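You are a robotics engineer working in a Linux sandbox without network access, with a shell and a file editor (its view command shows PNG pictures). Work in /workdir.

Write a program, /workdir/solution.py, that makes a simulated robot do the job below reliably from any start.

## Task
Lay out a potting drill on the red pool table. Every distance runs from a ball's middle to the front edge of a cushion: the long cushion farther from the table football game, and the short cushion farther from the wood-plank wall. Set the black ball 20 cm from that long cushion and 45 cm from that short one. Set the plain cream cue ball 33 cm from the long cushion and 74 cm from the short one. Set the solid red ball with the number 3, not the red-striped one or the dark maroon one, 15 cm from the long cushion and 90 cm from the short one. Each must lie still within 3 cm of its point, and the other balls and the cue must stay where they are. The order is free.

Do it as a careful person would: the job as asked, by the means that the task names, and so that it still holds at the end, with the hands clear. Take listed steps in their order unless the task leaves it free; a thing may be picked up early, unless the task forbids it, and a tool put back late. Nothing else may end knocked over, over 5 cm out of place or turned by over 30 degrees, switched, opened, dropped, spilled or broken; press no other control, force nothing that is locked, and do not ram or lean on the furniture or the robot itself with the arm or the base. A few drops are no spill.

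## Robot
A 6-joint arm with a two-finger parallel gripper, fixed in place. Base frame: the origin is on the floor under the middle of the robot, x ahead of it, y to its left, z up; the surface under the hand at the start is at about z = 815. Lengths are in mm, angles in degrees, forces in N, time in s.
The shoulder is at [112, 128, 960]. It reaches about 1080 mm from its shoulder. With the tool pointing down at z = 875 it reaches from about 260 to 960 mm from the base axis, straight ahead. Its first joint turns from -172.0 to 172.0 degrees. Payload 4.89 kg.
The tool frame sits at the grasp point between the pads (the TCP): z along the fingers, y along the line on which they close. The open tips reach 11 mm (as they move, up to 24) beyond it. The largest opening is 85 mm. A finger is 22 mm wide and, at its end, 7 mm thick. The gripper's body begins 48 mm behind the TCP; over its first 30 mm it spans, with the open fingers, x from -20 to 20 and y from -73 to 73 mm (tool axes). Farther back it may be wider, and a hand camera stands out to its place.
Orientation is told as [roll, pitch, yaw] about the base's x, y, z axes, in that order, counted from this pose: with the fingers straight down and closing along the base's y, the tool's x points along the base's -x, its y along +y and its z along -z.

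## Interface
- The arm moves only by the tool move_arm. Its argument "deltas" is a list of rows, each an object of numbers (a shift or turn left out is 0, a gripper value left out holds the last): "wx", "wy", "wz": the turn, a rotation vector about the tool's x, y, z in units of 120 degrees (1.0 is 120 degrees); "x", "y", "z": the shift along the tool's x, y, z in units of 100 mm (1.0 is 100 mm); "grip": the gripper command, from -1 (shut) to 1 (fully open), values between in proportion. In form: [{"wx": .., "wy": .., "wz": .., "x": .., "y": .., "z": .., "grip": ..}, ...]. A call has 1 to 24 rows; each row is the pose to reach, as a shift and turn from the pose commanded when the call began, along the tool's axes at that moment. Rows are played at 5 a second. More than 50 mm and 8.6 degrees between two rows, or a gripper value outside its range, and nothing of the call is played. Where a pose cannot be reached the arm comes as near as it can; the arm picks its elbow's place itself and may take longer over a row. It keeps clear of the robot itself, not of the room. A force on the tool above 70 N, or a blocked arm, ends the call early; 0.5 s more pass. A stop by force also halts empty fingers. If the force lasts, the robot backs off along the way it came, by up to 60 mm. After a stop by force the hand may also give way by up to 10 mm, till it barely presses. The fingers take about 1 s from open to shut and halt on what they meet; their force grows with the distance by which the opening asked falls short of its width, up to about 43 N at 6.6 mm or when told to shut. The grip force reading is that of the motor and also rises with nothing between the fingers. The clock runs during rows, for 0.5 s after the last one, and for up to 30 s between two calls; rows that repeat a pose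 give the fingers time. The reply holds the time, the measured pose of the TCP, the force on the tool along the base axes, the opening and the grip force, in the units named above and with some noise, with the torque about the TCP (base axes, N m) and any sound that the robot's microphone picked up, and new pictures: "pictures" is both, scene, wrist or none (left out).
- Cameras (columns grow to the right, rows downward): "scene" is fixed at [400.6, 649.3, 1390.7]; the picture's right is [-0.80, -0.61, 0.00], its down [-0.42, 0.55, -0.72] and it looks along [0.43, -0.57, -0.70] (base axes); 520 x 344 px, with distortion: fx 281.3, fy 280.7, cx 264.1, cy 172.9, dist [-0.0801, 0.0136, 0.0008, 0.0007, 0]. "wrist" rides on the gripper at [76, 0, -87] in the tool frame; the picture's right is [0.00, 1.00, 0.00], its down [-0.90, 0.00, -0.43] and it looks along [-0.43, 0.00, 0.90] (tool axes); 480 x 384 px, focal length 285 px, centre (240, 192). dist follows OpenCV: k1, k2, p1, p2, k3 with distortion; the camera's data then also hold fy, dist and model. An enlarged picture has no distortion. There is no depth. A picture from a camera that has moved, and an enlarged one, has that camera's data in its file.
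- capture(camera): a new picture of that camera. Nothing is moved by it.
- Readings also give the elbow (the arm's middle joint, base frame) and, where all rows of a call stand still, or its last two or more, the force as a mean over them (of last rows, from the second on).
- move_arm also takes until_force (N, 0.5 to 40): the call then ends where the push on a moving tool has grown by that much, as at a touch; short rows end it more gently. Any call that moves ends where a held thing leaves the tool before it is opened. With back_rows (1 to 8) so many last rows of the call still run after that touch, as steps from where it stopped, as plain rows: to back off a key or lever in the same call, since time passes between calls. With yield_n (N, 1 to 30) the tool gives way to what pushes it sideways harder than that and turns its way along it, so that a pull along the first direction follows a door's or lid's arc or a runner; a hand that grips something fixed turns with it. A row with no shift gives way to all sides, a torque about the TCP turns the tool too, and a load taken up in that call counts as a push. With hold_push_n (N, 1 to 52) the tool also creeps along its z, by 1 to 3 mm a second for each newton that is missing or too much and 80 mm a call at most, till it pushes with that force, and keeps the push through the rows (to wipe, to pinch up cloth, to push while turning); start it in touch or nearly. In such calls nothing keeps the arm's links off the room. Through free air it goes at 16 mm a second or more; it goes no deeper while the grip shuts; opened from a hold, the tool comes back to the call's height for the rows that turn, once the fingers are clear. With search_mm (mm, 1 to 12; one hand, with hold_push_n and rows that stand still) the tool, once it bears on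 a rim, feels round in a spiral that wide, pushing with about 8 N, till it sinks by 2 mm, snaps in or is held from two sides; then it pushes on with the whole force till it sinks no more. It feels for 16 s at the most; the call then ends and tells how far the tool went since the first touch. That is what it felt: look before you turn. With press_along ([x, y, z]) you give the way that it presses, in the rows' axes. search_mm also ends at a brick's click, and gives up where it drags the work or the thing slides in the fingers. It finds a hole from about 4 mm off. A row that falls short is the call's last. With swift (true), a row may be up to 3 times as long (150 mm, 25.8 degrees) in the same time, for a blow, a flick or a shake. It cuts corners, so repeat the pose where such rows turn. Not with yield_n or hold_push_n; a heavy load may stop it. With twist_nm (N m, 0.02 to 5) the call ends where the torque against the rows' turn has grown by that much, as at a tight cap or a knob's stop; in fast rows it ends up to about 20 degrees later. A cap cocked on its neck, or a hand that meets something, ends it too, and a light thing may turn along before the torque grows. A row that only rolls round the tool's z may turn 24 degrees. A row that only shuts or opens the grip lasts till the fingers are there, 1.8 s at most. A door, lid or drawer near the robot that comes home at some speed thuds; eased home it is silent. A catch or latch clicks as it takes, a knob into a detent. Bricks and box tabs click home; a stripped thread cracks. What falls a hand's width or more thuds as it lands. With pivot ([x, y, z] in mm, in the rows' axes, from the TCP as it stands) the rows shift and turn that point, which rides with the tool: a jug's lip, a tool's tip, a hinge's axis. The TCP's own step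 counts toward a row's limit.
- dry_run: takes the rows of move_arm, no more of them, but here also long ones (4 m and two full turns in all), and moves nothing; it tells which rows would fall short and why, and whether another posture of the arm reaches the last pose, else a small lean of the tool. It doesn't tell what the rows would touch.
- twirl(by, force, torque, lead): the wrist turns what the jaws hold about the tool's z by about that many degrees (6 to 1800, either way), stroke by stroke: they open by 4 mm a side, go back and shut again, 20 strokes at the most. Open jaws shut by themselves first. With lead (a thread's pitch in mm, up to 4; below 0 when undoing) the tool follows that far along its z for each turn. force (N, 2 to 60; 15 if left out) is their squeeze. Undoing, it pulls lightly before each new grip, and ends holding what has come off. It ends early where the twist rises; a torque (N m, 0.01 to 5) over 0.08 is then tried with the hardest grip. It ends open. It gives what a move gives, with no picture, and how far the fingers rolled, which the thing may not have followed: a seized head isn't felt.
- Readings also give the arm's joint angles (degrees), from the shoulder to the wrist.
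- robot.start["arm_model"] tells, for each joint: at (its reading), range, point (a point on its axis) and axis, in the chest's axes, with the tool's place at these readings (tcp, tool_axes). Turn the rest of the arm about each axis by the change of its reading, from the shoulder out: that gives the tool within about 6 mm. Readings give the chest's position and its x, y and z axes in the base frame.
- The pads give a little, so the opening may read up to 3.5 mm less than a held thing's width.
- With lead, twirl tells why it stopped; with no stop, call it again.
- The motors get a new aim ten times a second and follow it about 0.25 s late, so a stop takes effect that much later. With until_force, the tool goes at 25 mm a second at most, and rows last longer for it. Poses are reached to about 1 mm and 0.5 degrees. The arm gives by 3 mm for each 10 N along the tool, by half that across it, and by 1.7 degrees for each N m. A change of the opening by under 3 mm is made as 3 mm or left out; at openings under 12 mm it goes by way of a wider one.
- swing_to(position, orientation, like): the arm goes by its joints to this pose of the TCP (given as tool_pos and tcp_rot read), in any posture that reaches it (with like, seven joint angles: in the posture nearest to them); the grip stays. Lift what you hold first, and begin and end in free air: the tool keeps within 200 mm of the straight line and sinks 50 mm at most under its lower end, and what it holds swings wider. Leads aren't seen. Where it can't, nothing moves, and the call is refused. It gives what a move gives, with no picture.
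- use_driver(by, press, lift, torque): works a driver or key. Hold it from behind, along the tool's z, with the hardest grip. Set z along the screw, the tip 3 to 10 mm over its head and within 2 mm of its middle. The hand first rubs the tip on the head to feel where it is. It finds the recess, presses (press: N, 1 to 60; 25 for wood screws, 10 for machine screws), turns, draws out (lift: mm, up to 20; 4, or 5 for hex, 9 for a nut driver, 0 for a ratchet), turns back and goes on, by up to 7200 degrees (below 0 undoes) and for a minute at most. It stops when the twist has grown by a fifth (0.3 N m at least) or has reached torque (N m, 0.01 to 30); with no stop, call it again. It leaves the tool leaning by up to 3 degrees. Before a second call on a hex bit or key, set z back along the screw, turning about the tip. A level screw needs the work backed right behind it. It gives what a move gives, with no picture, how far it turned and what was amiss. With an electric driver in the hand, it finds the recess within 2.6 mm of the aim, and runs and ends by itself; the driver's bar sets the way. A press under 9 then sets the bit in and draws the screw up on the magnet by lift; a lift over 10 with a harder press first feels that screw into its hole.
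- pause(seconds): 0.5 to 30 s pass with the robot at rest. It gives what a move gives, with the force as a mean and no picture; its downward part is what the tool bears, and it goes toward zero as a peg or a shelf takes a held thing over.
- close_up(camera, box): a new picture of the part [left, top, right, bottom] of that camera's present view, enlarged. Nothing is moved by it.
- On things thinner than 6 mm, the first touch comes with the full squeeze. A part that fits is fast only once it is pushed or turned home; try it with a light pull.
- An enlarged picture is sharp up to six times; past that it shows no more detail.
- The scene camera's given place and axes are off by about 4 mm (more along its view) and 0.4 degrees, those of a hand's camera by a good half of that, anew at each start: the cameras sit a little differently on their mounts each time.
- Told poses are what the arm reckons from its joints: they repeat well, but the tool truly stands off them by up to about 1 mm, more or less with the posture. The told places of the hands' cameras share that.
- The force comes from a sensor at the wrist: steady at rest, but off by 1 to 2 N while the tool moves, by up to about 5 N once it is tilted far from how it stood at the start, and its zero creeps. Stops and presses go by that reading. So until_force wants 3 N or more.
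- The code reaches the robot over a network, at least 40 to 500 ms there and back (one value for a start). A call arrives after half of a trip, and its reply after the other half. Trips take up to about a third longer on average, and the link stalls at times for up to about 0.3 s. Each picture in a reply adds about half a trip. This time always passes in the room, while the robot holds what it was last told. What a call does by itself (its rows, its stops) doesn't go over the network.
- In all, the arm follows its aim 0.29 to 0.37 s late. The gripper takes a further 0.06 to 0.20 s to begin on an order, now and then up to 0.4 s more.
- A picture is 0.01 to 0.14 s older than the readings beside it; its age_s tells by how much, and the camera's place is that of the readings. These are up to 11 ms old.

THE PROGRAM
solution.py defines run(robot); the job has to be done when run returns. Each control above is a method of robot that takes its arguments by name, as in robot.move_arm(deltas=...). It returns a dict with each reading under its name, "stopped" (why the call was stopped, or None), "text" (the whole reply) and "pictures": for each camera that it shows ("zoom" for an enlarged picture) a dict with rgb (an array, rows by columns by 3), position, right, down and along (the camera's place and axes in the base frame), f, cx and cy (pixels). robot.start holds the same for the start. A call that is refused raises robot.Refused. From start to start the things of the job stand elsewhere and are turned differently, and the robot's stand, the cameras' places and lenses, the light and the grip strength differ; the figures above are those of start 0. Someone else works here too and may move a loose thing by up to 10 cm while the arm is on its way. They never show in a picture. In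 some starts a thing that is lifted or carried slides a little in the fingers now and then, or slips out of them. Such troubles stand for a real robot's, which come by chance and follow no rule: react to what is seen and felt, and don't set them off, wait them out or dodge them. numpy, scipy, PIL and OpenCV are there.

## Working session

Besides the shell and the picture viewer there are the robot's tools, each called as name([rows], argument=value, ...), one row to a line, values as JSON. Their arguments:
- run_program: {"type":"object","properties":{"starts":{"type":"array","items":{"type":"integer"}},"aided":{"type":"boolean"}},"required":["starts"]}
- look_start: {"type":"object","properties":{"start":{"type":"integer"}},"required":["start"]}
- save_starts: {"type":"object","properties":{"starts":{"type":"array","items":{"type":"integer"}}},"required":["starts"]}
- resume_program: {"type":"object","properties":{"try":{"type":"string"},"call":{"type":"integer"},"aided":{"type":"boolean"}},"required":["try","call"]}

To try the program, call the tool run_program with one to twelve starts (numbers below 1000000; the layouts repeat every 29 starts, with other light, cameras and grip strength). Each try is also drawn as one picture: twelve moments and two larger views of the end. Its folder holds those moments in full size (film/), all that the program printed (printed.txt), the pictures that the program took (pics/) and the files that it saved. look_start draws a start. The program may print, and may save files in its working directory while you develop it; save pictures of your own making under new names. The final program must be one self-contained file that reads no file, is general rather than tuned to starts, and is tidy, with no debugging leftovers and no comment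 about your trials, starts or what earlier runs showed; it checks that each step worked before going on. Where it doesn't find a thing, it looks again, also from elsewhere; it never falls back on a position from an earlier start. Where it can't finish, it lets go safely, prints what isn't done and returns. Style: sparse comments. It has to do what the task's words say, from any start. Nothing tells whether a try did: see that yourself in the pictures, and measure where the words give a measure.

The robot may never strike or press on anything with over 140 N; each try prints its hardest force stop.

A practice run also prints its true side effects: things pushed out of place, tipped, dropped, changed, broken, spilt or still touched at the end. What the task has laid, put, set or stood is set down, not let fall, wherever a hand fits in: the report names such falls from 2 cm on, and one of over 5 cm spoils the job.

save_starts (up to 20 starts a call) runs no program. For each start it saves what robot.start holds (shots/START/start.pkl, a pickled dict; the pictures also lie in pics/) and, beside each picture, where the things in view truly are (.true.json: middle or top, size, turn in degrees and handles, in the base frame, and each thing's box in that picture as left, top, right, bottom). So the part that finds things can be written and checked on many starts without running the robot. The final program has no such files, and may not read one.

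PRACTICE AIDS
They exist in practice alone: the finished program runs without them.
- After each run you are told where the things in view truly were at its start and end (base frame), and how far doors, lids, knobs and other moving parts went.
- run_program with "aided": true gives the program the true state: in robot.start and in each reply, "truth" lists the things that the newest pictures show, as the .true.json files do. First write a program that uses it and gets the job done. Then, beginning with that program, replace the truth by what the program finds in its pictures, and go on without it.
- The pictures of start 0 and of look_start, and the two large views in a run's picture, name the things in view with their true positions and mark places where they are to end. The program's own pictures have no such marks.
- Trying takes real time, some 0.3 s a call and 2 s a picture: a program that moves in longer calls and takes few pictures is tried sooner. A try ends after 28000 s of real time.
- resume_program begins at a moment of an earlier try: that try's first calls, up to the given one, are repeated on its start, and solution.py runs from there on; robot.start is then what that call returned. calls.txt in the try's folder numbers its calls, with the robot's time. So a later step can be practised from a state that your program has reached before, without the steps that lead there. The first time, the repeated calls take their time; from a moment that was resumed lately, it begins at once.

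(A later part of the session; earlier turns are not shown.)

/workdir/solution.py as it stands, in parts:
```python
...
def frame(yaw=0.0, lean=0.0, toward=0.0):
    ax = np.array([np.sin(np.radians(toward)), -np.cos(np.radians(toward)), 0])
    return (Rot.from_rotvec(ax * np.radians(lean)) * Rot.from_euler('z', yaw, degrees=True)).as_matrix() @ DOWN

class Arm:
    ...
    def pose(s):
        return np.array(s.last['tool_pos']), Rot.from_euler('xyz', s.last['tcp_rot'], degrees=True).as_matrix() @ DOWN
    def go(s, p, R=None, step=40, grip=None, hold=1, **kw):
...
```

View /workdir/my/det0.png

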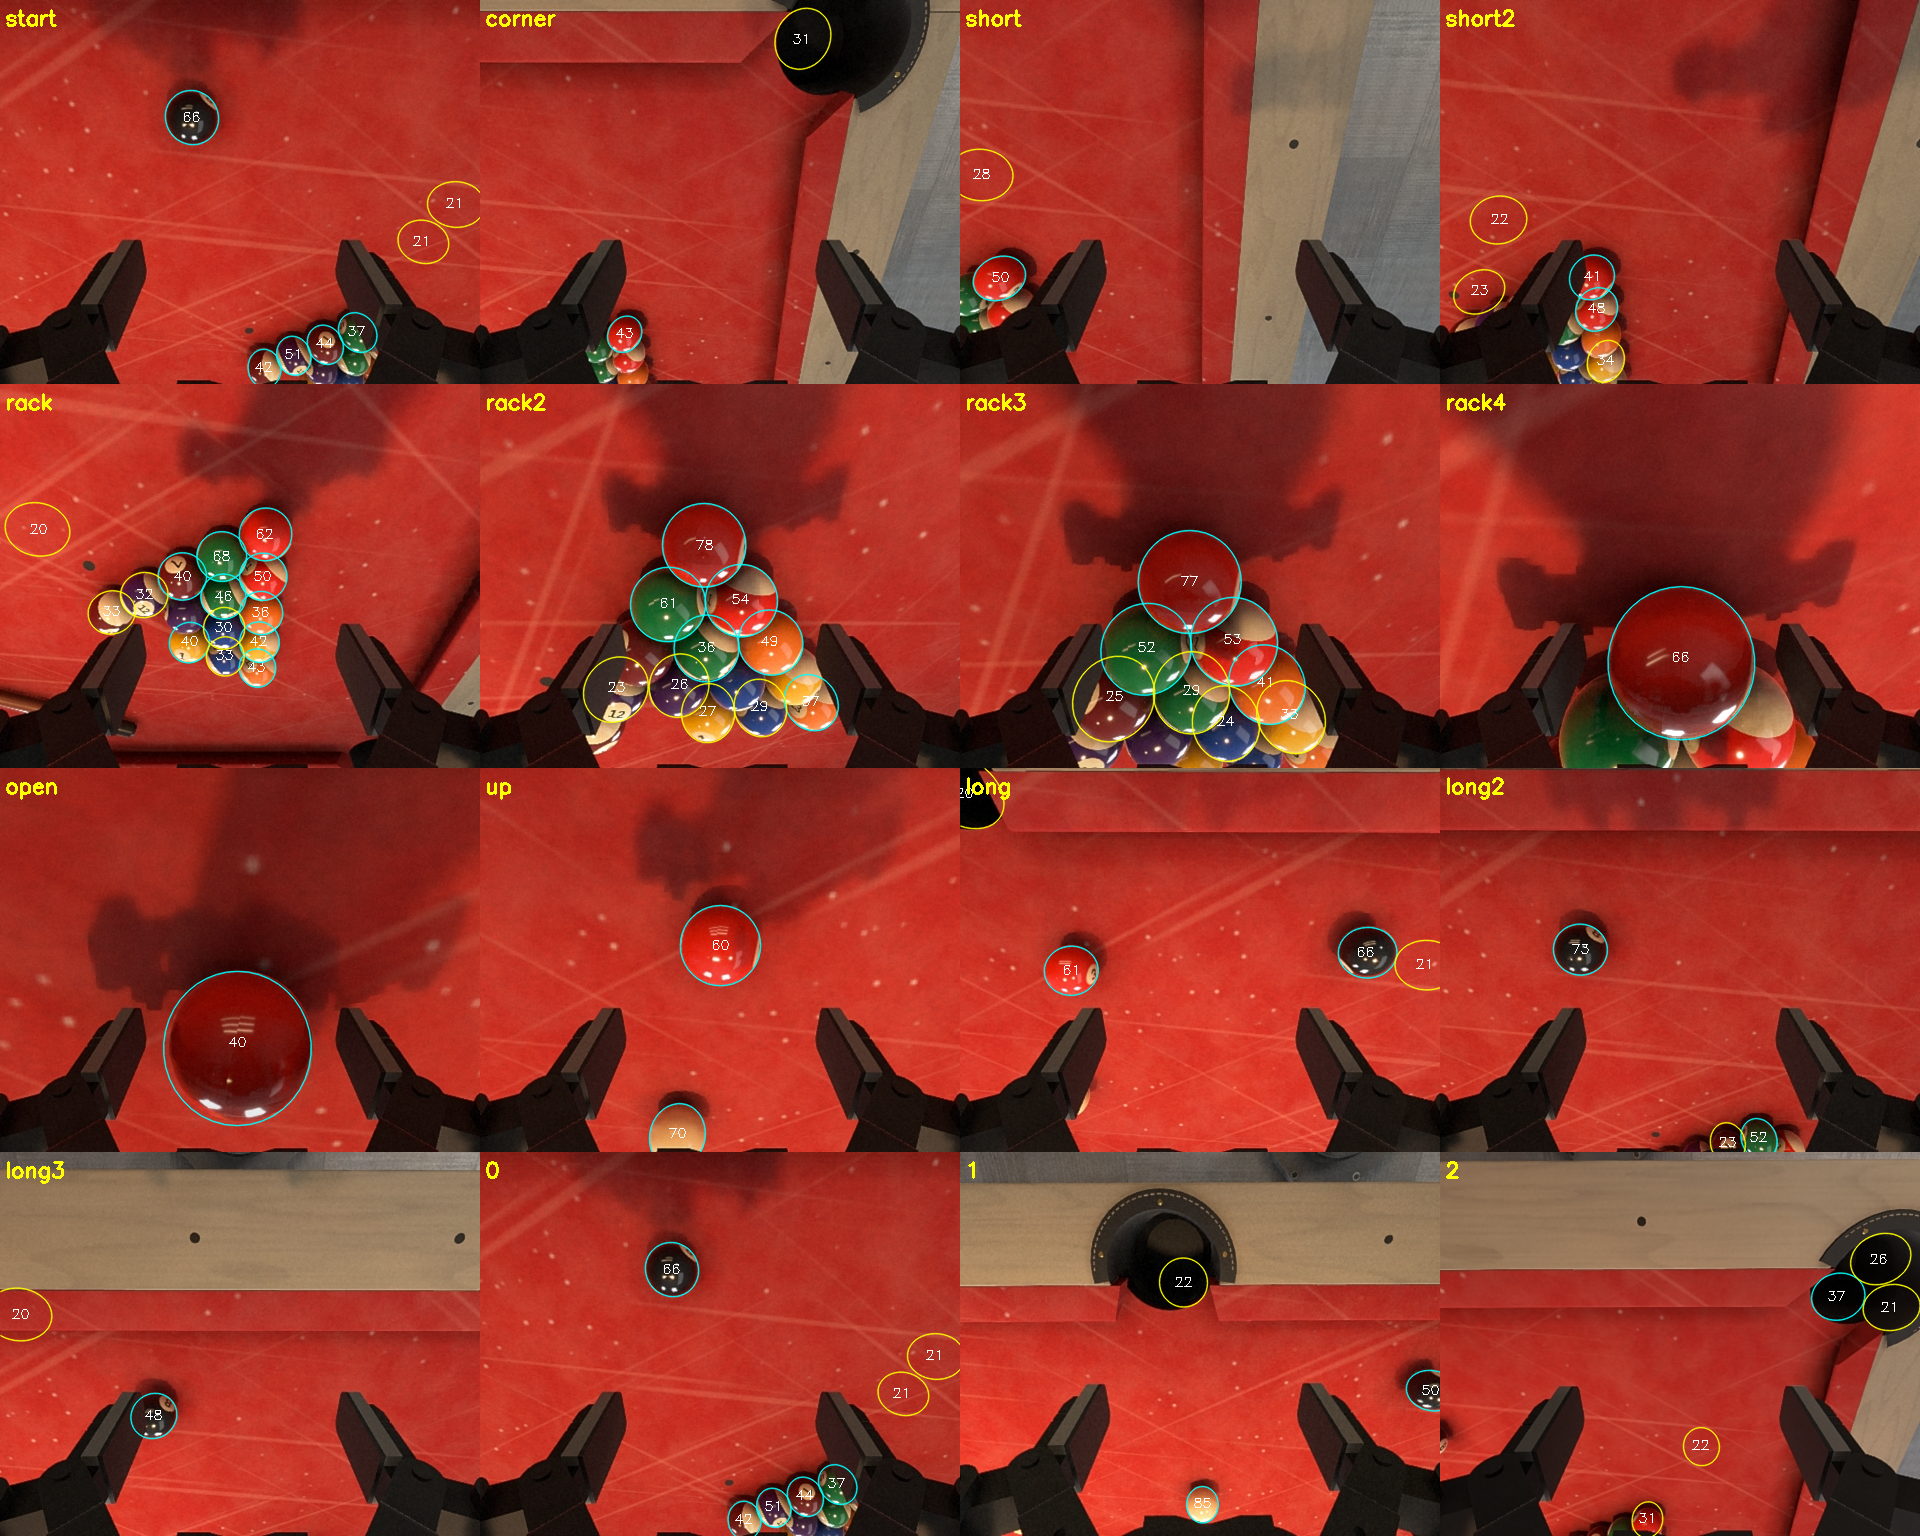

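```bash
cd /workdir; cp solution.py my/explore1.py; python3 - <<'EOF'
src=open('my/explore1.py').read().split('def run(robot):')[0]
src+='''
def run(robot):
    a = Arm(robot)
    cam = robot.start['pictures']['scene']['position']
    p, R = a.pose()
    a.go([p[0], p[1], 1020], frame())
    a.go([620, -100, 1020], frame())
    def dry(tp, tR):
        p0, R0 = a.pose()
        d = R0.T @ (np.array(tp, float) - p0); w = Rot.from_matrix(R0.T @ tR).as_rotvec(degrees=True)
        print('DRY', tp, robot.dry_run(deltas=[dict(zip(('x', 'y', 'z', 'wx', 'wy', 'wz'), map(float, np.r_[d / 100, w / 120])))])['text'])
    for z in (1020, 1100, 1150, 1250):
        dry([cam[0] + 50, cam[1], z], frame())
        dry([650, -450, z], frame())
    for lean in (0, 10, 20, 30):
        dry([870, -490, 844], frame(-30, lean, -30))
        dry([970, -490, 844], frame(-27, lean + 15, -27))
        dry([945, 185, 844], frame(-30, lean, -30))
    a.go([700, -100, 1100], frame(-110, 0, -110))
    for lean in (40, 75):
        a.go([700, -200, 1100], frame(-120, lean, -120), pictures='wrist')
    a.go([700, -200, 1100], frame(-135, 85, -135), pictures='both')
'''
open('solution.py','w').write(src)
EOF
```

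```text
(no output)
```

run_program(starts=[21], aided=true)

```text
start 21: the program ran to its end; ended at 13 s after 26 calls; force stops 0; side effects: none; picture: runs/005_start21/film.png
truly, at the start (base frame, mm): number eight ball middle [609.0, -175.0, 844.0], turned -154.0 degrees; pool table top [905.0, -534.0, 815.0], turned 180.0 degrees; cue ball middle [770.0, -490.0, 844.0], turned 180.0 degrees; number three ball middle [845.0, 185.0, 844.0], turned -133.0 degrees
truly, at the end (base frame, mm): number eight ball middle [609.0, -175.0, 844.0], turned -154.0 degrees; pool table top [905.0, -534.0, 815.0], turned 180.0 degrees; cue ball middle [770.0, -490.0, 844.0], turned 180.0 degrees; number three ball middle [845.0, 185.0, 844.0], turned -133.0 degrees; number fifteen ball middle [959.0, -13.0, 844.0], turned 54.0 degrees; number twelve ball middle [930.0, 37.0, 844.0], turned 29.0 degrees; number seven ball middle [902.0, 86.0, 844.0], turned -44.0 degrees
s at the shoulder); short by 70.0 mm and 4.0 degrees; no clear posture reaches the last pose from here)
DRY [945, 185, 844] every row is in reach
DRY [870, -490, 844] every row is in reach
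DRY [970, -490, 844] would fall short: row 1 (row 1: joint 3 at its end (1 is at the shoulder); short by 21.0 mm and 1.0 degrees; no clear posture reaches the last pose from here)
DRY [945, 185, 844] every row is in reach
DRY [870, -490, 844] every row is in reach
DRY [970, -490, 844] every row is in reach
DRY [945, 185, 844] every row is in reach
DRY [870, -490, 844] every row is in reach
DRY [970, -490, 844] every row is in reach
DRY [945, 185, 844] every row is in reach
GO [ 700 -100 1100] -> clock: 7.6 | tool_pos: [700.1, -100.7, 1100.0] | tcp_rot: [-0.1, -0.1, -110.1] | wrist_force: [0.1, 0.5, 0.2] | torque: [-0.08, 0.01, 0.0] | grip_width: 85.1 | finger_force: 0.1 | joint angles: [-20.8, 19.6, 0.0, 73.0, 92.6, 90.1, 89.3] | elbow: [195.8, -44.0, 1360.0] | joints allow a turn about the tool's z of: [80.0, -260.0] | chest position: [-0.1, 0.0, 960.0] | chest axes: [[1.0, 0.0, 0.0], [0.0, 1.0, 0.0], [0.0, 0.0, 1.0]]
GO [ 700 -200 1100] -> clock: 9.7 | tool_pos: [700.5, -199.6, 1100.4] | tcp_rot: [0.2, -39.7, -120.1] | wrist_force: [0.0, -0.1, 0.4] | torque: [0.05, 0.01, 0.06] | grip_width: 85.1 | finger_force: 0.0 | joint angles: [-15.9, 30.8, 0.0, 61.9, 81.5, 128.3, 108.0] | elbow: [270.8, -53.1, 1324.9] | joints allow a turn about the tool's z of: [60.0, -280.0] | chest position: [-0.1, 0.0, 960.0] | chest axes: [[1.0, 0.0, 0.0], [0.0, 1.0, 0.0], [0.0, 0.0, 1.0]]
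GO [ 700 -200 1100] -> clock: 11.7 | tool_pos: [699.8, -200.3, 1100.2] | tcp_rot: [0.5, -75.0, -120.3] | wrist_force: [-1.7, -0.6, 1.1] | torque: [0.15, -0.14, 0.23] | grip_width: 85.1 | finger_force: 0.0 | joint angles: [-10.0, 43.1, 0.0, 51.1, 42.7, 155.4, 144.3] | elbow: [347.0, -44.0, 1270.1] | joints allow a turn about the tool's z of: [30.0, -50.0] | chest position: [-0.1, 0.0, 960.0] | chest axes: [[1.0, 0.0, 0.0], [0.0, 1.0, 0.0], [0.0, 0.0, 1.0]]
GO [ 700 -200 1100] -> clock: 13.2 | tool_pos: [698.7, -199.8, 1099.4] | tcp_rot: [-2.0, -83.9, -131.3] | wrist_force: [-1.1, -1.3, -0.6] | torque: [-0.04, 0.02, 0.07] | grip_width: 85.1 | finger_force: 0.1 | joint angles: [-11.4, 69.1, 0.0, 4.4, -5.2, 147.6, 170.2] | elbow: [451.1, -71.4, 1112.0] | joints allow a turn about the tool's z of: [0.0, -10.0] | chest position: [-0.1, 0.0, 960.0] | chest axes: [[1.0, 0.0, 0.0], [0.0, 1.0, 0.0], [0.0, 0.0, 1.0]]
```

```bash
cd /workdir; grep DRY runs/005_start21/printed.txt | cut -c1-220; ls runs/005_start21/pics; python3 -c "
import cv2,glob,numpy as np
f=sorted(glob.glob('runs/005_start21/pics/*_wrist.png'))[1:]
cv2.imwrite('my/up.png',np.hstack([cv2.imread(x)[::-1,::-1] for x in f]))"
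```

```text
DRY [np.float64(450.3), np.float64(-499.3), 1020] every row is in reach
DRY [650, -450, 1020] every row is in reach
DRY [np.float64(450.3), np.float64(-499.3), 1100] every row is in reach
DRY [650, -450, 1100] every row is in reach
DRY [np.float64(450.3), np.float64(-499.3), 1150] every row is in reach
DRY [650, -450, 1150] every row is in reach
DRY [np.float64(450.3), np.float64(-499.3), 1250] every row is in reach
DRY [650, -450, 1250] would fall short: row 1 (row 1: joint 3 at its end (1 is at the shoulder); short by 8.0 mm and 0.0 degrees; no clear posture reaches the last pose from here; it does with the tool turned by [-11.0, 
DRY [870, -490, 844] would fall short: row 1 (row 1: joint 3 at its end (1 is at the shoulder); short by 37.0 mm and 2.0 degrees; no clear posture reaches the last pose from here; it does with the tool turned by [-15.0, 
DRY [970, -490, 844] would fall short: row 1 (row 1: joint 3 at its end (1 is at the shoulder); short by 70.0 mm and 4.0 degrees; no clear posture reaches the last pose from here)
DRY [945, 185, 844] every row is in reach
DRY [870, -490, 844] every row is in reach
DRY [970, -490, 844] would fall short: row 1 (row 1: joint 3 at its end (1 is at the shoulder); short by 21.0 mm and 1.0 degrees; no clear posture reaches the last pose from here)
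DRY [945, 185, 844] every row is in reach
DRY [870, -490, 844] every row is in reach
DRY [970, -490, 844] every row is in reach
DRY [945, 185, 844] every row is in reach
DRY [870, -490, 844] every row is in reach
DRY [970, -490, 844] every row is in reach
DRY [945, 185, 844] every row is in reach
000_scene.json
000_scene.png
000_wrist.json
000_wrist.png
025_wrist.json
025_wrist.png
026_wrist.json
026_wrist.png
027_scene.json
027_scene.png
027_wrist.json
027_wrist.png
```

View /workdir/my/up.png

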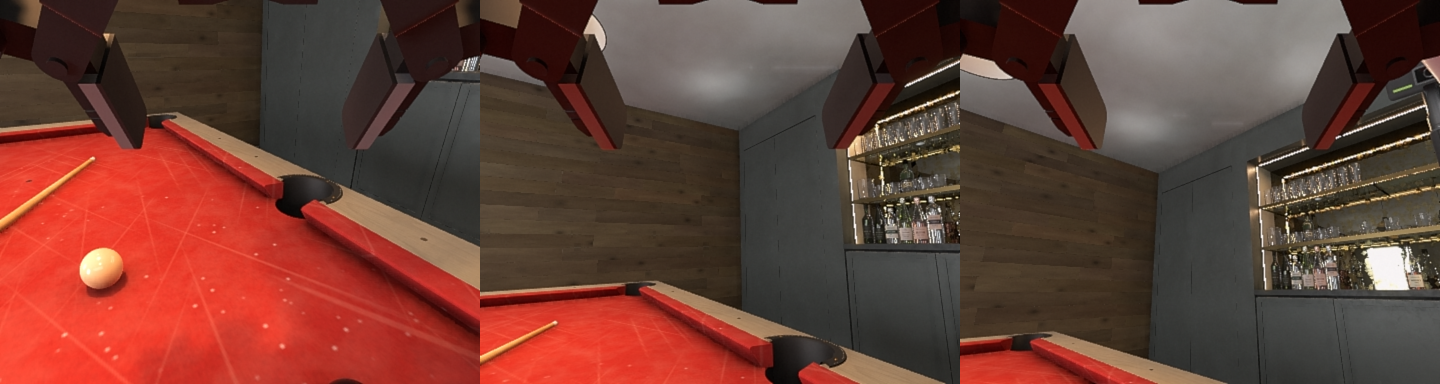

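```bash
cd /workdir; cat > my/core.py <<'EOF'
"""Lays out a potting drill: the black, the 3 and the cue ball, each at its point."""
from dataclasses import dataclass

import cv2
import numpy as np
from scipy.ndimage import distance_transform_edt, gaussian_filter1d, map_coordinates, maximum_filter
from scipy.optimize import least_squares
from scipy.spatial.transform import Rotation

# Distances from the long and from the short cushion; all lengths are in mm.
DRILL = {"black ball": (200, 450), "red 3": (150, 900), "cue ball": (330, 740)}
TOLERANCE = 30.0
GOOD_ENOUGH = 10.0

CLOTH_Z = 815.0
RADIUS = 28.5
BALL_Z = CLOTH_Z + RADIUS
NOSE_Z = CLOTH_Z + 35
RAIL_Z = CLOTH_Z + 39

OPEN = 85.0
SQUEEZE = 2 * RADIUS - 8
HOVER = 100.0
LIFT = 18.0
REACH = 1150.0
CELL = 5.0
DOWN = np.diag([-1.0, 1.0, -1.0])
CAMERA = np.array([76.0, 0.0, -87.0])


class Trouble(Exception):
    """A step did not work."""


def norm(v):
    return np.linalg.norm(v, axis=-1)


def unit(v):
    return v / np.maximum(norm(v), 1e-9)[..., None]


def heading(degrees):
    a = np.radians(degrees)
    return np.stack([np.cos(a), np.sin(a)], -1)


def bearing(xy):
    return np.degrees(np.arctan2(xy[1], xy[0]))


def at_height(xy, z):
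    xy = np.asarray(xy, float)
    return np.concatenate([xy, np.full(xy.shape[:-1] + (1,), z)], -1)


def mesh(*axes):
    return np.stack(np.meshgrid(*axes, indexing="ij"), -1).astype(float)


def hand_rotation(yaw, lean=0.0):
    """Fingers down, then leaning towards `yaw` about the line on which they close."""
    return Rotation.from_euler("yz", [-lean, yaw], degrees=True).as_matrix() @ DOWN


def tool_pose(reply):
    turn = Rotation.from_euler("xyz", reply["tcp_rot"], degrees=True)
    return np.array(reply["tool_pos"], float), turn.as_matrix() @ DOWN


# ---------------------------------------------------------------- pictures

def sample(image, px):
    rows = px.reshape(-1, px.shape[-2], 2).astype(np.float32)
    parts = [cv2.remap(image, rows[i:i + 30000], None, cv2.INTER_LINEAR)
             for i in range(0, len(rows), 30000)]
    return np.concatenate(parts).reshape(px.shape[:-1] + image.shape[2:])


def is_cloth(rgb):
    return rgb[..., 1:].max(-1) < 0.5 * rgb[..., 0]


def is_wood(rgb):
    r, g, b = np.moveaxis(rgb, -1, 0)
    return (r > 50) & (g > 0.62 * r) & (g < 1.02 * r) & (b < 0.95 * g)


class View:
    """A picture with its camera; `clear` is 1 where the open hand hides nothing."""

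    def __init__(self, reply, camera):
        pic = reply["pictures"][camera]
        self.rgb = np.asarray(pic["rgb"], np.float32)
        self.smooth = cv2.GaussianBlur(self.rgb, (0, 0), 0.8)
        self.eye = np.array(pic["position"], float)
        self.axes = unit(np.array([pic["right"], pic["down"], pic["along"]], float))
        self.f = np.array([pic["f"], pic.get("fy", pic["f"])], float)
        self.centre = np.array([pic["cx"], pic["cy"]], float) - 0.5
        self.dist = pic.get("dist")
        self.clear = np.zeros(self.rgb.shape[:2], np.float32)
        self.clear[2:-2, 2:-2] = 1
        if camera == "wrist":
            pos, self.hand = tool_pose(reply)
            for box in (mesh((-14, 14), (39, 57), (-30, 15)), mesh((-20, 20), (39, 73), (-62, -30)),
                        mesh((-20, 20), (0, 73), (-62, -54))):
                for side in (-1, 1):
                    px = self.project(pos + (box.reshape(-1, 3) * (1, side, 1)) @ self.hand.T)
                    cv2.fillConvexPoly(self.clear, cv2.convexHull(px.astype(np.int32)), 0)

    def project(self, points):
        d = (points - self.eye) @ self.axes.T
        return d[..., :2] / np.maximum(d[..., 2:], 1.0) * self.f + self.centre

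    def on_plane(self, px, z):
        xy = (px - self.centre) / self.f
        if self.dist is not None:
            xy = cv2.undistortPoints(xy.reshape(-1, 1, 2), np.eye(3),
                                     np.array(self.dist, float)).reshape(xy.shape)
        ray = xy @ self.axes[:2] + self.axes[2]
        return (self.eye + ray * (z - self.eye[2]) / np.minimum(ray[..., 2:], -1e-3))[..., :2]

    def steep(self, xy, slope=1.6):
        return norm(xy - self.eye[:2]) < slope * (self.eye[2] - BALL_Z)

    def outline(self, xy, count, scale=1.0):
        """Pixels round the outlines of balls that lie at these places."""
        centre = at_height(xy, BALL_Z)
        sight = centre - self.eye
        a = unit(np.cross(sight, self.axes[1]))
        b = np.cross(unit(sight), a)
        r = scale * RADIUS / np.sqrt(1 - (RADIUS / norm(sight)) ** 2)
        ring = heading(np.arange(count) * 360 / count) @ np.stack([a, b], -2)
        return self.project(centre[..., None, :] + r[..., None, None] * ring)

    def shows(self, xy):
        return bool(self.steep(xy)) and sample(self.clear, self.outline(xy, 32)).mean() > 0.95


def edge_tensor(view):
    log = np.log(view.smooth + 25)
    gx = cv2.Sobel(log, cv2.CV_32F, 1, 0, scale=1 / 8)
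    gy = cv2.Sobel(log, cv2.CV_32F, 0, 1, scale=1 / 8)
    t = np.dstack([(gx * gx).sum(-1), (gx * gy).sum(-1), (gy * gy).sum(-1)])
    return t / (t[..., :1] + t[..., 2:] + 0.03 ** 2)


def outline_score(view, tensor, px):
    """The share of each outline that is backed by an edge running along it."""
    x, y = np.moveaxis(unit(np.roll(px, 1, -2) - np.roll(px, -1, -2)), -1, 0)
    xx, xy, yy = np.moveaxis(sample(tensor, px), -1, 0)
    along = xx * x * x + 2 * xy * x * y + yy * y * y
    fit = np.maximum(xx + yy - 5 * along, -0.3 * (xx + yy))
    seen = sample(view.clear, px)
    return (fit * seen).sum(-1) / np.maximum(seen.sum(-1), 0.8 * px.shape[-2])


def find_outlines(view, table, least=0.25):
    """(score, place) of everything that has the outline of a ball on the cloth."""
    tensor = edge_tensor(view)
    rows, cols = view.clear.shape
    grid = view.on_plane(mesh(range(0, cols, 2), range(0, rows, 2)), BALL_Z)
    usable = view.steep(grid, 1.9) & (table.room(grid) > RADIUS - 12)
    if not usable.any():
        return []
    score = np.zeros(usable.shape)
    score[usable] = outline_score(view, cv2.GaussianBlur(tensor, (0, 0), 1.0),
                                  view.outline(grid[usable], 40))
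    found = []
    steps = np.linspace(-1, 1, 7)
    for xy in grid[(score == maximum_filter(score, 7)) & (score > least / 2)]:
        pixel = norm(at_height(xy, BALL_Z) - view.eye) / view.f[0]
        best = np.r_[xy, 1.0]
        for span in (1.0, 0.5, 0.2):
            tries = best + span * mesh(steps, steps, steps[1::2]).reshape(-1, 3) * (
                3 * pixel, 3 * pixel, 0.04)
            scores = outline_score(view, tensor, view.outline(tries[:, :2], 96, tries[:, 2]))
            best = tries[scores.argmax()]
        found.append((scores.max(), best[:2]))
    kept = []
    for score, xy in sorted(found, key=lambda f: -f[0]):
        if score > least and all(norm(xy - other) > 1.7 * RADIUS for _, other in kept):
            kept.append((score, xy))
    return kept


def ball_colours(view, xy):
    scales = np.sqrt(np.linspace(0.02, 0.85, 14))
    px = view.outline(np.tile(xy, (len(scales), 1)), 48, scales)
    rgb = sample(view.smooth, px).reshape(-1, 3)
    cloth = view.smooth[is_cloth(view.smooth) & (view.clear > 0)]
    light = np.percentile(cloth[:, 0], 70) if len(cloth) else 200.0
    return rgb / light


def ball_name(view, xy):
    """The drill ball that lies here, judged by its colours, or None for any other."""
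    r, g, b = ball_colours(view, xy).T
    cream = (r > 0.3) & (g > 0.5 * r) & (b > 0.27 * r)
    red = (g < 0.33 * r) & (b < 0.33 * r)
    top, low = np.maximum.reduce([r, g, b]), np.minimum.reduce([r, g, b])
    black = (top < 0.33) & (top - low < 0.05 + 0.25 * top)
    if cream.mean() > 0.9:
        return "cue ball"
    if black.mean() > 0.45 and cream.mean() < 0.35:
        return "black ball"
    if red.mean() > 0.6 and cream.mean() < 0.22 and np.median((r - g)[red]) > 0.55:
        return "red 3"
    return None


# ---------------------------------------------------------------- the table

class Table:
    """Axes at the corner of the two cushions: u counts from the long one, v from the short one."""

    def __init__(self, corner, yaw):
        self.corner, self.yaw = np.asarray(corner, float), yaw
        self.axes = heading(np.array([yaw, yaw - 90.0]))

    def to_base(self, uv):
        return self.corner + np.asarray(uv, float) @ self.axes

    def to_table(self, xy):
        return (xy - self.corner) @ self.axes.T

    def room(self, xy):
        return self.to_table(xy).min(-1)


def rail_points(view):
    """Where cloth borders on wood: places, directions into the table, lengths."""
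    mask = (is_cloth(view.smooth) & (view.clear > 0)).astype(np.uint8)
    out = [np.zeros((0, 5))]
    for contour in cv2.findContours(mask, cv2.RETR_EXTERNAL, cv2.CHAIN_APPROX_NONE)[0]:
        if cv2.contourArea(contour) < 1000:
            continue
        px = contour[:, 0].astype(float)
        step = np.roll(px, -6, 0) - np.roll(px, 6, 0)
        outward = unit(step[:, ::-1] * (-1, 1))
        wood = is_wood(sample(view.smooth, px + 3 * outward))
        xy = view.on_plane(px, RAIL_Z)
        step = np.roll(xy, -6, 0) - np.roll(xy, 6, 0)
        rows = np.c_[xy, unit(step[:, ::-1] * (-1, 1)), np.minimum(norm(step) / 12, 8)]
        out.append(rows[wood & (norm(xy) < 2500)])
    return np.vstack(out)


def rough_table(views):
    """The drill lies in the arm's reach, so its cushions meet at the corner nearest the robot."""
    points = np.vstack([rail_points(v) for v in views])
    lines = []
    for inward in heading(np.arange(720) / 2):
        mine = points[points[:, 2:4] @ inward > 0.95]
        votes, edges = np.histogram(mine[:, :2] @ inward, 1000, (-2500, 2500), weights=mine[:, 4])
        votes = np.convolve(votes, (0.5, 1, 1, 1, 0.5), "same")
        lines.append((votes.max(), edges[votes.argmax()] + 2.5))
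    support, offset = np.array(lines).T
    first = support.reshape(4, 180).sum(0).argmax()
    tables = []
    for long in range(first, 720, 180):
        short = long - 180
        if min(support[long], support[short]) > 120:
            axes = Table((0, 0), long / 2).axes
            tables.append(Table((offset[[long, short]] + 46) @ axes, long / 2))
    return min((t for t in tables if norm(t.corner) < 950), key=lambda t: norm(t.corner), default=None)


def cushion_edge(view, spot, inward):
    """The front edge near `spot`: where the light drops, a cushion's width inside the wood."""
    across = np.arange(-100, 60, 0.5)
    strip = spot + mesh(across, np.arange(-30, 31, 2)) @ np.array([inward, inward[::-1] * (-1, 1)])
    px = view.project(at_height(strip, NOSE_Z))
    rgb = np.median(sample(view.rgb, px), 1)
    seen = sample(view.clear, px).min(1) > 0.99
    cloth, wood = is_cloth(rgb) & seen, is_wood(rgb) & seen
    drop = gaussian_filter1d(np.log(rgb[:, 0] + 10), 2, order=1)
    for i in range(16, len(across) - 140):
        if wood[i - 16:i - 8].all() and not cloth[i - 1] and cloth[i:i + 140].all():
            k = i + 60 + drop[i + 60:i + 125].argmin()
            return spot + across[k] * inward if drop[k] < -0.01 else None
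    return None


def exact_table(views, rough):
    points, sides = [], []
    for view in views:
        for side in (0, 1):
            for along in range(130, 880, 60):
                spot = rough.corner + along * rough.axes[1 - side]
                edge = cushion_edge(view, spot, rough.axes[side]) if view.steep(spot, 0.9) else None
                if edge is not None:
                    points.append(edge)
                    sides.append(side)
    if min(sides.count(0), sides.count(1)) < 3:
        return None
    points, sides = np.array(points), np.array(sides)

    def misfit(p):
        return Table(p[:2], p[2]).to_table(points)[np.arange(len(sides)), sides]

    fit = least_squares(misfit, np.r_[rough.corner, rough.yaw], loss="soft_l1")
    table = Table(fit.x[:2], fit.x[2])
    good = np.abs(fit.fun) < 5
    long, short = good[sides == 0], good[sides == 1]
    if min(long.mean(), short.mean()) < 0.7:
        return None
    return table if np.ptp(table.to_table(points[good & (sides == 0)])[:, 1]) > 350 else None


@dataclass(eq=False)
class Ball:
    xy: np.ndarray
    name: str | None
    score: float


class Layout:
    """What lies on the cloth: the balls, and a map of everything else that is not cloth."""

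    def __init__(self, table):
        self.table = table
        self.balls = []
        self.cells = mesh(*2 * [np.arange(-REACH - 100, REACH + 100, CELL)])
        self.clutter = np.zeros(self.cells.shape[:2], bool)
        self.free = np.full(self.clutter.shape, REACH)

    def update(self, view):
        found = find_outlines(view, self.table)
        before, self.balls = self.balls, []
        for score, xy in found:
            known = next((b for b in before if norm(b.xy - xy) < RADIUS), None)
            whole = view.shows(xy)
            if known is not None:
                before.remove(known)
            if whole and score > 0.4:
                self.balls.append(Ball(xy, ball_name(view, xy), score))
            elif known is not None:
                self.balls.append(known)
            elif score > 0.4:
                self.balls.append(Ball(xy, None, score))
        self.balls += [b for b in before if not view.shows(b.xy)]

        other = (~is_cloth(view.smooth) * view.clear).astype(np.uint8)
        for ball in self.balls:
            if view.steep(ball.xy, 2.5):
                cv2.fillConvexPoly(other, view.outline(ball.xy, 24, 1.2).astype(np.int32), 0)
        width = int(9 * view.f[0] / (1.5 * (view.eye[2] - CLOTH_Z))) | 1
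        other = cv2.morphologyEx(other, cv2.MORPH_OPEN, np.ones((width, width), np.uint8))
        px = view.project(at_height(self.cells, BALL_Z - 8))
        seen = (sample(view.clear, px) > 0.99) & view.steep(self.cells)
        self.clutter[seen] = (sample(other, px) > 0)[seen]
        self.clutter &= self.table.room(self.cells) > 20
        if self.clutter.any():
            self.free = CELL * distance_transform_edt(~self.clutter)
        else:
            self.free[:] = REACH

    def named(self, name):
        return max((b for b in self.balls if b.name == name), key=lambda b: b.score, default=None)

    def gap(self, xy, skip=None):
        """Distance from these places to the nearest thing other than the ball `skip`."""
        index = np.moveaxis((xy - self.cells[0, 0]) / CELL, -1, 0)
        gap = np.minimum(map_coordinates(self.free, index, order=1, mode="nearest"), self.table.room(xy))
        for ball in self.balls:
            if ball is not skip:
                gap = np.minimum(gap, norm(xy - ball.xy) - RADIUS)
        return gap

    def hand_gap(self, xy, rot, skip):
        """Room left round the open fingers and the camera with the grasp point at `xy`."""
        fingers = mesh((-11, 0, 11), (-56, -47, -38, -29, 29, 38, 47, 56), (0,)).reshape(-1, 3)
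        camera = CAMERA + mesh((-20, 20), (-25, 0, 25), (-20, 20)).reshape(-1, 3)
        points = np.vstack([fingers, camera]) @ rot.T
        return self.gap(xy + points[points[:, 2] < RADIUS + 3, :2], skip).min()

    def way_out(self, xy, skip):
        """A nearby place in the open, or `xy` itself if that is in the open."""
        if self.gap(xy[None], skip)[0] > 80:
            return xy
        lines = xy + np.linspace(10, 70, 7)[:, None] * heading(np.arange(0, 360, 5))[:, None]
        return lines[self.gap(lines, skip).sum(1).argmax(), -1]

    def route(self, ball, goal):
        """Waypoints that keep well away from other things, and the least room on the way."""
        start, end = self.way_out(ball.xy, ball), self.way_out(goal, ball)
        via = (start + end) / 2 + mesh(*2 * [np.arange(-300, 301, 25)]).reshape(-1, 2)
        via = via[(norm(via) <= max(800, norm(start), norm(end))) & (norm(via) > 350)]
        legs = np.stack([np.linspace(via, p, 40, axis=1) for p in (start, end)], 1)
        gaps = self.gap(legs, ball)
        lengths = np.stack([norm(via - start), norm(via - end)], 1)
        cost = (lengths * (1 + (np.maximum(130 - gaps, 0) / 30) ** 2).mean(2)).sum(1)
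        best = (cost + 0.02 * norm(via - (start + end) / 2)).argmin()
        return [start, via[best], end, goal], gaps[best].min()


# ---------------------------------------------------------------- the arm

class Arm:
    def __init__(self, robot):
        self.robot = robot
        self.reply = robot.start
        self.opening = OPEN

    @property
    def pos(self):
        return tool_pose(self.reply)[0]

    @property
    def rot(self):
        return tool_pose(self.reply)[1]

    def _delta(self, pos, rot):
        turn = Rotation.from_matrix(self.rot.T @ rot).as_rotvec(degrees=True)
        return np.r_[self.rot.T @ (pos - self.pos), turn]

    def _row(self, delta):
        values = np.r_[delta[:3] / 100, delta[3:] / 120, 2 * self.opening / OPEN - 1]
        return dict(zip(("x", "y", "z", "wx", "wy", "wz", "grip"), map(float, values)))

    def reaches(self, *poses):
        rows = [self._row(self._delta(pos, rot)) for pos, rot in poses]
        try:
            return "would fall short" not in self.robot.dry_run(deltas=rows)["text"]
        except self.robot.Refused:
            return False

    def move(self, pos, rot, speed=220.0, spin=40.0, **options):
        """Goes straight to the pose, in mm and degrees a second. Returns why it stopped, if it did."""
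        while True:
            delta = self._delta(pos, rot)
            count = int(5 * max(norm(delta[:3]) / speed, norm(delta[3:]) / spin)) + 1
            steps = np.ones(min(count, 22)) if count < 3 else np.r_[0.5, np.ones(min(count, 22) - 1), 0.5]
            shares = np.r_[np.cumsum(steps), steps.sum()] / count
            last = count <= 22
            asked = options if last else {k: v for k, v in options.items() if k != "pictures"}
            self.reply = self.robot.move_arm(deltas=[self._row(s * delta) for s in shares], **asked)
            if self.reply["stopped"] or last:
                return self.reply["stopped"]

    def go(self, pos, rot, **options):
        stopped = self.move(pos, rot, **options)
        if stopped or norm(self.pos - pos) > 6:
            raise Trouble(f"the arm did not arrive ({stopped or 'out of reach'})")

    def grip(self, *openings):
        rows = []
        for self.opening in openings:
            rows += 2 * [self._row(np.zeros(6))]
        self.reply = self.robot.move_arm(deltas=rows)

    def holds_ball(self):
        return abs(self.reply["grip_width"] - 2 * RADIUS) < 4.5 and self.reply["finger_force"] > 8

    def set_down(self):
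        """Lowers the ball till it bears on the cloth."""
        self.move(at_height(self.pos[:2], BALL_Z - 4), self.rot, speed=12, until_force=3.5)

    def let_go(self):
        width = self.reply["grip_width"]
        self.grip(*(min(width + extra, OPEN) for extra in (-3, 0.5, 4, 8, 16)), OPEN)

    def back_off(self):
        """Draws the hand out along the fingers, to above the balls and the rails."""
        rise = BALL_Z + 0.7 * HOVER - self.pos[2]
        if rise > 0:
            along = self.rot[:, 2]
            self.move(self.pos + along * (rise + 10) / along[2], self.rot, speed=70)


# ---------------------------------------------------------------- the job

class Drill:
    def __init__(self, robot):
        self.robot = robot
        self.arm = Arm(robot)
        self.camera_error = np.zeros(3)
        self.layout = None
        self.goals = {}

    def look(self, pos, rot, **options):
        self.arm.go(pos, rot, pictures="wrist", **options)
        view = View(self.arm.reply, "wrist")
        view.eye += view.hand @ self.camera_error
        if self.layout:
            self.layout.update(view)
        return view

    def look_at(self, xy, height=370.0, turn=0.0):
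        """Looks down on a place, from a slant if it is far away. None if the arm can't."""
        yaw = bearing(xy) + turn
        for lean in range(0, 41, 8):
            rot = hand_rotation(yaw, lean)
            eye = at_height(xy - heading(yaw) * height * np.tan(np.radians(lean + 15)), BALL_Z + height)
            pos = eye - rot @ CAMERA
            if self.arm.reaches((pos + at_height(20 * unit(xy), 0), rot)):
                return self.look(pos, rot)
        return None

    def survey_spots(self, shift=0.0):
        spots = []
        for i, u in enumerate((40, 280, 520)):
            for v in (150, 500, 850, 1200)[::-1 if i % 2 else 1]:
                spots.append(self.layout.table.to_base((u + shift / 2, v + shift)))
        return [s for s in spots if norm(s) < REACH]

    def find_corner(self):
        start = self.robot.start
        views = [View(start, camera) for camera in start["pictures"]]
        for angle in (40, -40, 0, 75, -75):
            if rough_table(views):
                break
            view = self.look_at(600 * heading(angle))
            views += [view] if view else []
            views.append(View(self.robot.capture(camera="scene"), "scene"))
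        table = rough_table(views)
        if table is None:
            raise Trouble("the table's corner was not found")
        return table

    def calibrate(self):
        """The hand camera's mounting error, from one ball seen with the hand turned two ways."""
        for ball in sorted(self.layout.balls, key=lambda b: norm(b.xy))[:3]:
            poses = [(at_height(ball.xy, BALL_Z + HOVER), hand_rotation(bearing(ball.xy) + turn))
                     for turn in (-55, 55)]
            if not self.arm.reaches(*poses):
                continue
            places = []
            for pose in poses:
                found = find_outlines(self.look(*pose), self.layout.table, 0.45)
                places += [xy for _, xy in found if norm(xy - ball.xy) < RADIUS]
            if len(places) == 2:
                error = np.linalg.solve((poses[0][1] - poses[1][1])[:2, :2], places[1] - places[0])
                if norm(error) < 8:
                    return np.r_[error, 0.0]
        return np.zeros(3)

    def measure_table(self):
        self.layout = Layout(self.find_corner())
        views = [v for v in map(self.look_at, self.survey_spots()) if v]
        self.camera_error = self.calibrate()
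        for view in views:
            view.eye += view.hand @ self.camera_error
        rough = self.layout.table
        table = exact_table(views, rough)
        for uv in ((0, 300), (250, 0), (0, 750), (420, 0), (0, 520)):
            if table:
                break
            view = self.look_at(rough.to_base(uv), 300.0)
            views += [view] if view else []
            table = exact_table(views, rough)
        if table is None:
            raise Trouble("the cushions' front edges were not found")
        self.layout.table = table
        self.goals = {name: table.to_base(uv) for name, uv in DRILL.items()}

    def find(self, name, near):
        """The named ball; if its place isn't known, searches outwards from `near`."""
        searches = [(near, 370.0, 0.0), (near, 300.0, 40.0)]
        for shift, height, turn in ((0.0, 370.0, 0.0), (-120.0, 290.0, -25.0)):
            searches += [(s, height, turn) for s in
                         sorted(self.survey_spots(shift), key=lambda s: norm(s - near))]
        for search in searches:
            if self.layout.named(name):
                break
            self.look_at(*search)
        if self.layout.named(name) is None:
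            raise Trouble(f"the {name} was not found")
        return self.layout.named(name)

    def hand_for(self, xy, ball, least=2.0):
        """The most upright hand that reaches this place with room for its fingers."""
        for lean, spread in ((0, 90), (8, 75), (16, 60), (24, 50), (32, 40), (40, 20)):
            turns = np.arange(-spread, spread + 1, 2.5)
            rots = [hand_rotation(bearing(xy) + turn, lean) for turn in turns]
            gaps = np.array([self.layout.hand_gap(xy, rot, ball) for rot in rots])
            best = (np.minimum(gaps, 35) - 0.03 * np.abs(turns)).argmax()
            rot, far = rots[best], at_height(xy + 20 * unit(xy), BALL_Z)
            if gaps[best] > least and self.arm.reaches((far - HOVER * rot[:, 2], rot), (far, rot)):
                return rot
        raise Trouble("the hand has no room or no reach there")

    def hover_over(self, name, near):
        """Follows the ball till it lies under the hand, with room for the fingers."""
        for _ in range(5):
            near = self.find(name, near).xy
            rot = self.hand_for(near, self.layout.named(name))
            self.look(at_height(near, BALL_Z) - HOVER * rot[:, 2], rot)
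            ball = self.layout.named(name)
            if ball and norm(ball.xy - near) < 10 and self.layout.hand_gap(ball.xy, rot, ball) > 2:
                return ball, rot
        raise Trouble(f"the {name} was not confirmed from close by")

    def plan_carry(self, ball, rot, goal):
        if self.layout.gap(goal[None], ball)[0] < RADIUS + 2:
            raise Trouble("something lies on the point")
        (start, via, end, goal), room = self.layout.route(ball, goal)
        z = BALL_Z + (LIFT if room > 50 else 2 * RADIUS + LIFT)
        final = self.hand_for(goal, ball)
        path = [(ball.xy, rot), (start, rot), (via, self.hand_for(via, ball, -np.inf)),
                (end, final), (goal, final)]
        return [(at_height(xy, z), r) for xy, r in path]

    def pick(self, ball, rot):
        centre = at_height(ball.xy, BALL_Z)
        self.arm.go(centre - 60 * rot[:, 2], rot, speed=80)
        view = self.look(centre, rot, speed=25, until_force=5)
        if not any(norm(xy - ball.xy) < 8 for _, xy in find_outlines(view, self.layout.table)):
            raise Trouble("the ball is not between the fingers")
        self.arm.grip(68, 64, 60.5, 57, 53.5, SQUEEZE)
        if not self.arm.holds_ball():
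            raise Trouble("the fingers did not get the ball")

    def carry(self, path):
        """Low and slow, so that a ball that slips neither falls nor rolls far."""
        for pos, rot in path:
            if norm(pos - self.arm.pos) > 3 or np.abs(rot - self.arm.rot).max() > 0.03:
                stopped = self.arm.move(pos, rot, speed=55, spin=20)
                if not self.arm.holds_ball():
                    raise Trouble("the ball slipped out")
                if stopped or norm(self.arm.pos - pos) > 6:
                    raise Trouble(f"the carry was cut short ({stopped})")

    def release(self):
        if self.arm.opening < OPEN:
            if self.arm.holds_ball():
                self.arm.set_down()
            self.arm.let_go()
        self.arm.back_off()

    def move_ball(self, name):
        goal = self.goals[name]
        source = self.find(name, goal).xy
        for xy in np.linspace(goal, source, int(norm(goal - source) / 300) + 1, endpoint=False):
            self.look_at(xy)
        ball, rot = self.hover_over(name, source)
        path = self.plan_carry(ball, rot, goal)
        try:
            self.pick(ball, rot)
            self.layout.balls = [b for b in self.layout.balls if b.name != name]
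            self.carry(path)
        finally:
            self.release()
            self.look_at(self.arm.pos[:2], 290.0)

    def miss(self, name):
        ball = self.layout.named(name)
        return norm(ball.xy - self.goals[name]) if ball else np.inf

    def inspect(self):
        """Sees the three balls anew; a ball that is not seen at rest counts as not set."""
        before = {name: self.layout.named(name) for name in DRILL}
        self.layout.balls = [b for b in self.layout.balls if b.name not in DRILL]
        self.look_at(np.mean(list(self.goals.values()), 0), 410.0)
        for name, goal in self.goals.items():
            if self.layout.named(name) is None:
                self.look_at(goal)
        now = {name: self.layout.named(name) for name in DRILL}
        return all(before[n] and now[n] and norm(before[n].xy - now[n].xy) < 8 for n in DRILL)

    def lay_out(self):
        tries = dict.fromkeys(DRILL, 0)
        for _ in range(30):
            todo = [n for n in DRILL if tries[n] < 7
                    and self.miss(n) > (GOOD_ENOUGH if tries[n] < 4 else 2 * GOOD_ENOUGH)]
            if not todo:
                if self.inspect() or max(tries.values()) >= 7:
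                    if all(tries[n] >= 7 or self.miss(n) <= 2 * GOOD_ENOUGH for n in DRILL):
                        return
                continue
            name = max(todo, key=lambda n: min(
                self.layout.gap(self.goals[n][None], self.layout.named(n))[0], 2.5 * RADIUS))
            tries[name] += 1
            try:
                self.move_ball(name)
            except (Trouble, self.robot.Refused) as trouble:
                print(f"{name}: {trouble}")


def run(robot):
    drill = Drill(robot)
    try:
        drill.measure_table()
        drill.lay_out()
    except (Trouble, robot.Refused) as trouble:
        print(f"Stopped: {trouble}")
    drill.release()
    for name in DRILL:
        miss = drill.miss(name) if drill.goals else np.inf
        if miss <= TOLERANCE:
            print(f"The {name} lies {miss:.0f} mm from its point.")
        else:
            print(f"Not done: the {name} is not at its point.")
EOF
cat > my/t4.py <<'EOF'
import pickle,sys,json,time
sys.path.insert(0,'my')
from core import *
for s in range(29):
    d=pickle.load(open(f'shots/{s}/start.pkl','rb'))
    T={t['name']:t for t in json.load(open(f'shots/{s}/pics/000_scene.true.json'))['things']}
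    c=np.array(T['cue ball']['centre'][:2])+(408-770,453+490)
    t=time.time()
    out=[]
    for cams in (('scene',),('scene','wrist')):
        tb=rough_table([View(d,k) for k in cams])
        out.append(None if tb is None else ((tb.corner-c).round(1).tolist(),tb.yaw))
    print(s,out,round(time.time()-t,2))
EOF
python3 --version; python3 my/t4.py
```

```text
Python 3.13.15
0 [([14.5, -0.2], 359.5), ([14.5, -0.2], 359.5)] 0.1
1 [None, None] 0.08
2 [([10.5, 3.5], 0.0), ([5.5, 3.5], 0.0)] 0.09
3 [([0.5, -1.5], 0.0), ([0.5, -1.5], 0.0)] 0.09
4 [([-4.5, -21.5], 0.0), ([-4.5, -21.5], 0.0)] 0.09
5 [([4.9, -5.5], 359.5), ([0.5, -11.5], 0.0)] 0.09
6 [([0.5, -11.5], 0.0), ([0.5, -11.5], 0.0)] 0.09
7 [([10.6, 24.4], 359.5), ([10.6, 24.4], 359.5)] 0.09
8 [([10.5, -1.5], 0.0), ([0.5, -1.5], 0.0)] 0.09
9 [([0.5, -16.5], 0.0), ([0.5, -16.5], 0.0)] 0.09
10 [([0.5, -16.5], 0.0), ([0.5, -16.5], 0.0)] 0.09
11 [([6.3, -22.4], 0.5), ([10.5, -16.5], 0.0)] 0.09
12 [([10.5, 8.5], 0.0), ([10.5, 8.5], 0.0)] 0.09
13 [([-4.1, 1.5], 1.0), ([-4.1, 1.5], 1.0)] 0.09
14 [([5.5, 3.5], 0.0), ([5.5, 3.5], 0.0)] 0.08
15 [([5.5, 3.5], 0.0), ([5.5, 3.5], 0.0)] 0.08
16 [([5.5, -6.5], 0.0), ([5.5, -6.5], 0.0)] 0.09
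17 [([2.2, -24.3], 1.0), ([2.2, -24.3], 1.0)] 0.09
18 [([6.8, -27.0], 0.5), ([-1.8, -27.6], 1.0)] 0.09
19 [([5.1, 24.9], 359.5), ([5.5, 18.5], 0.0)] 0.09
20 [([-8.6, -27.6], 0.5), ([-3.6, -27.5], 0.5)] 0.09
21 [([0.5, 3.5], 0.0), ([0.5, 3.5], 0.0)] 0.08
22 [([0.5, 13.5], 0.0), ([0.5, 13.5], 0.0)] 0.08
23 [([-4.5, -6.5], 0.0), ([-4.5, -6.5], 0.0)] 0.09
24 [([15.6, 24.4], 359.5), ([15.6, 24.4], 359.5)] 0.09
25 [([-4.5, -26.5], 0.0), ([0.5, -26.5], 0.0)] 0.09
26 [([9.6, 9.0], 359.5), ([9.5, 4.0], 359.5)] 0.09
27 [([5.9, -22.4], 0.5), ([5.9, -22.4], 0.5)] 0.09
28 [([5.5, -1.5], 0.0), ([5.5, -1.5], 0.0)] 0.09
```

```bash
cd /workdir; df -h . | tail -1; sed -i 's/across = np.arange(-100, 60, 0.5)/across = np.arange(-120, 90, 0.5)/' my/core.py
cat > my/dev_tail.py <<'EOF'


import pickle as _pickle, traceback as _tb
_run = run


class _Spy:
    def __init__(self, robot):
        self._r, self.start, self.Refused = robot, robot.start, robot.Refused
        self.log = [("start", {}, robot.start)]

    def __getattr__(self, name):
        def call(**kw):
            r = getattr(self._r, name)(**kw)
            self.log.append((name, kw, r))
            if name == "move_arm":
                print(len(self.log) - 1, r["clock"], r["tool_pos"], r["tcp_rot"], "w", r["grip_width"], r["finger_force"], "F", r["wrist_force"],
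                      len(kw["deltas"]), "PIC" if r["pictures"] else "", r["stopped"] or "")
            return r
        return call


def _trace(cls, name, show):
    f = getattr(cls, name)
    def g(self, *a, **k):
        r = f(self, *a, **k)
        print("##", name, show(self, a, r))
        return r
    setattr(cls, name, g)


_trace(Drill, "calibrate", lambda s, a, r: r.round(1))
_trace(Drill, "measure_table", lambda s, a, r: (s.layout.table.corner.round(1), round(s.layout.table.yaw, 2), [(b.name, b.xy.round().tolist(), round(float(b.score), 2)) for b in s.layout.balls]))
_trace(Drill, "hover_over", lambda s, a, r: (a[0], r[0], s.layout.hand_gap(r[0].xy, r[1], r[0])))
_trace(Drill, "plan_carry", lambda s, a, r: [p.round().tolist() for p, _ in r])
_trace(Drill, "inspect", lambda s, a, r: (r, [(n, round(float(s.miss(n)), 1)) for n in DRILL]))


def run(robot):
    spy = _Spy(robot)
    try:
        _run(spy)
    finally:
        _pickle.dump(spy.log, open("log.pkl", "wb"))
EOF
cat my/core.py my/dev_tail.py > solution.py
```

```text
/dev/vda        252G  1.5G   80G   2% /
```

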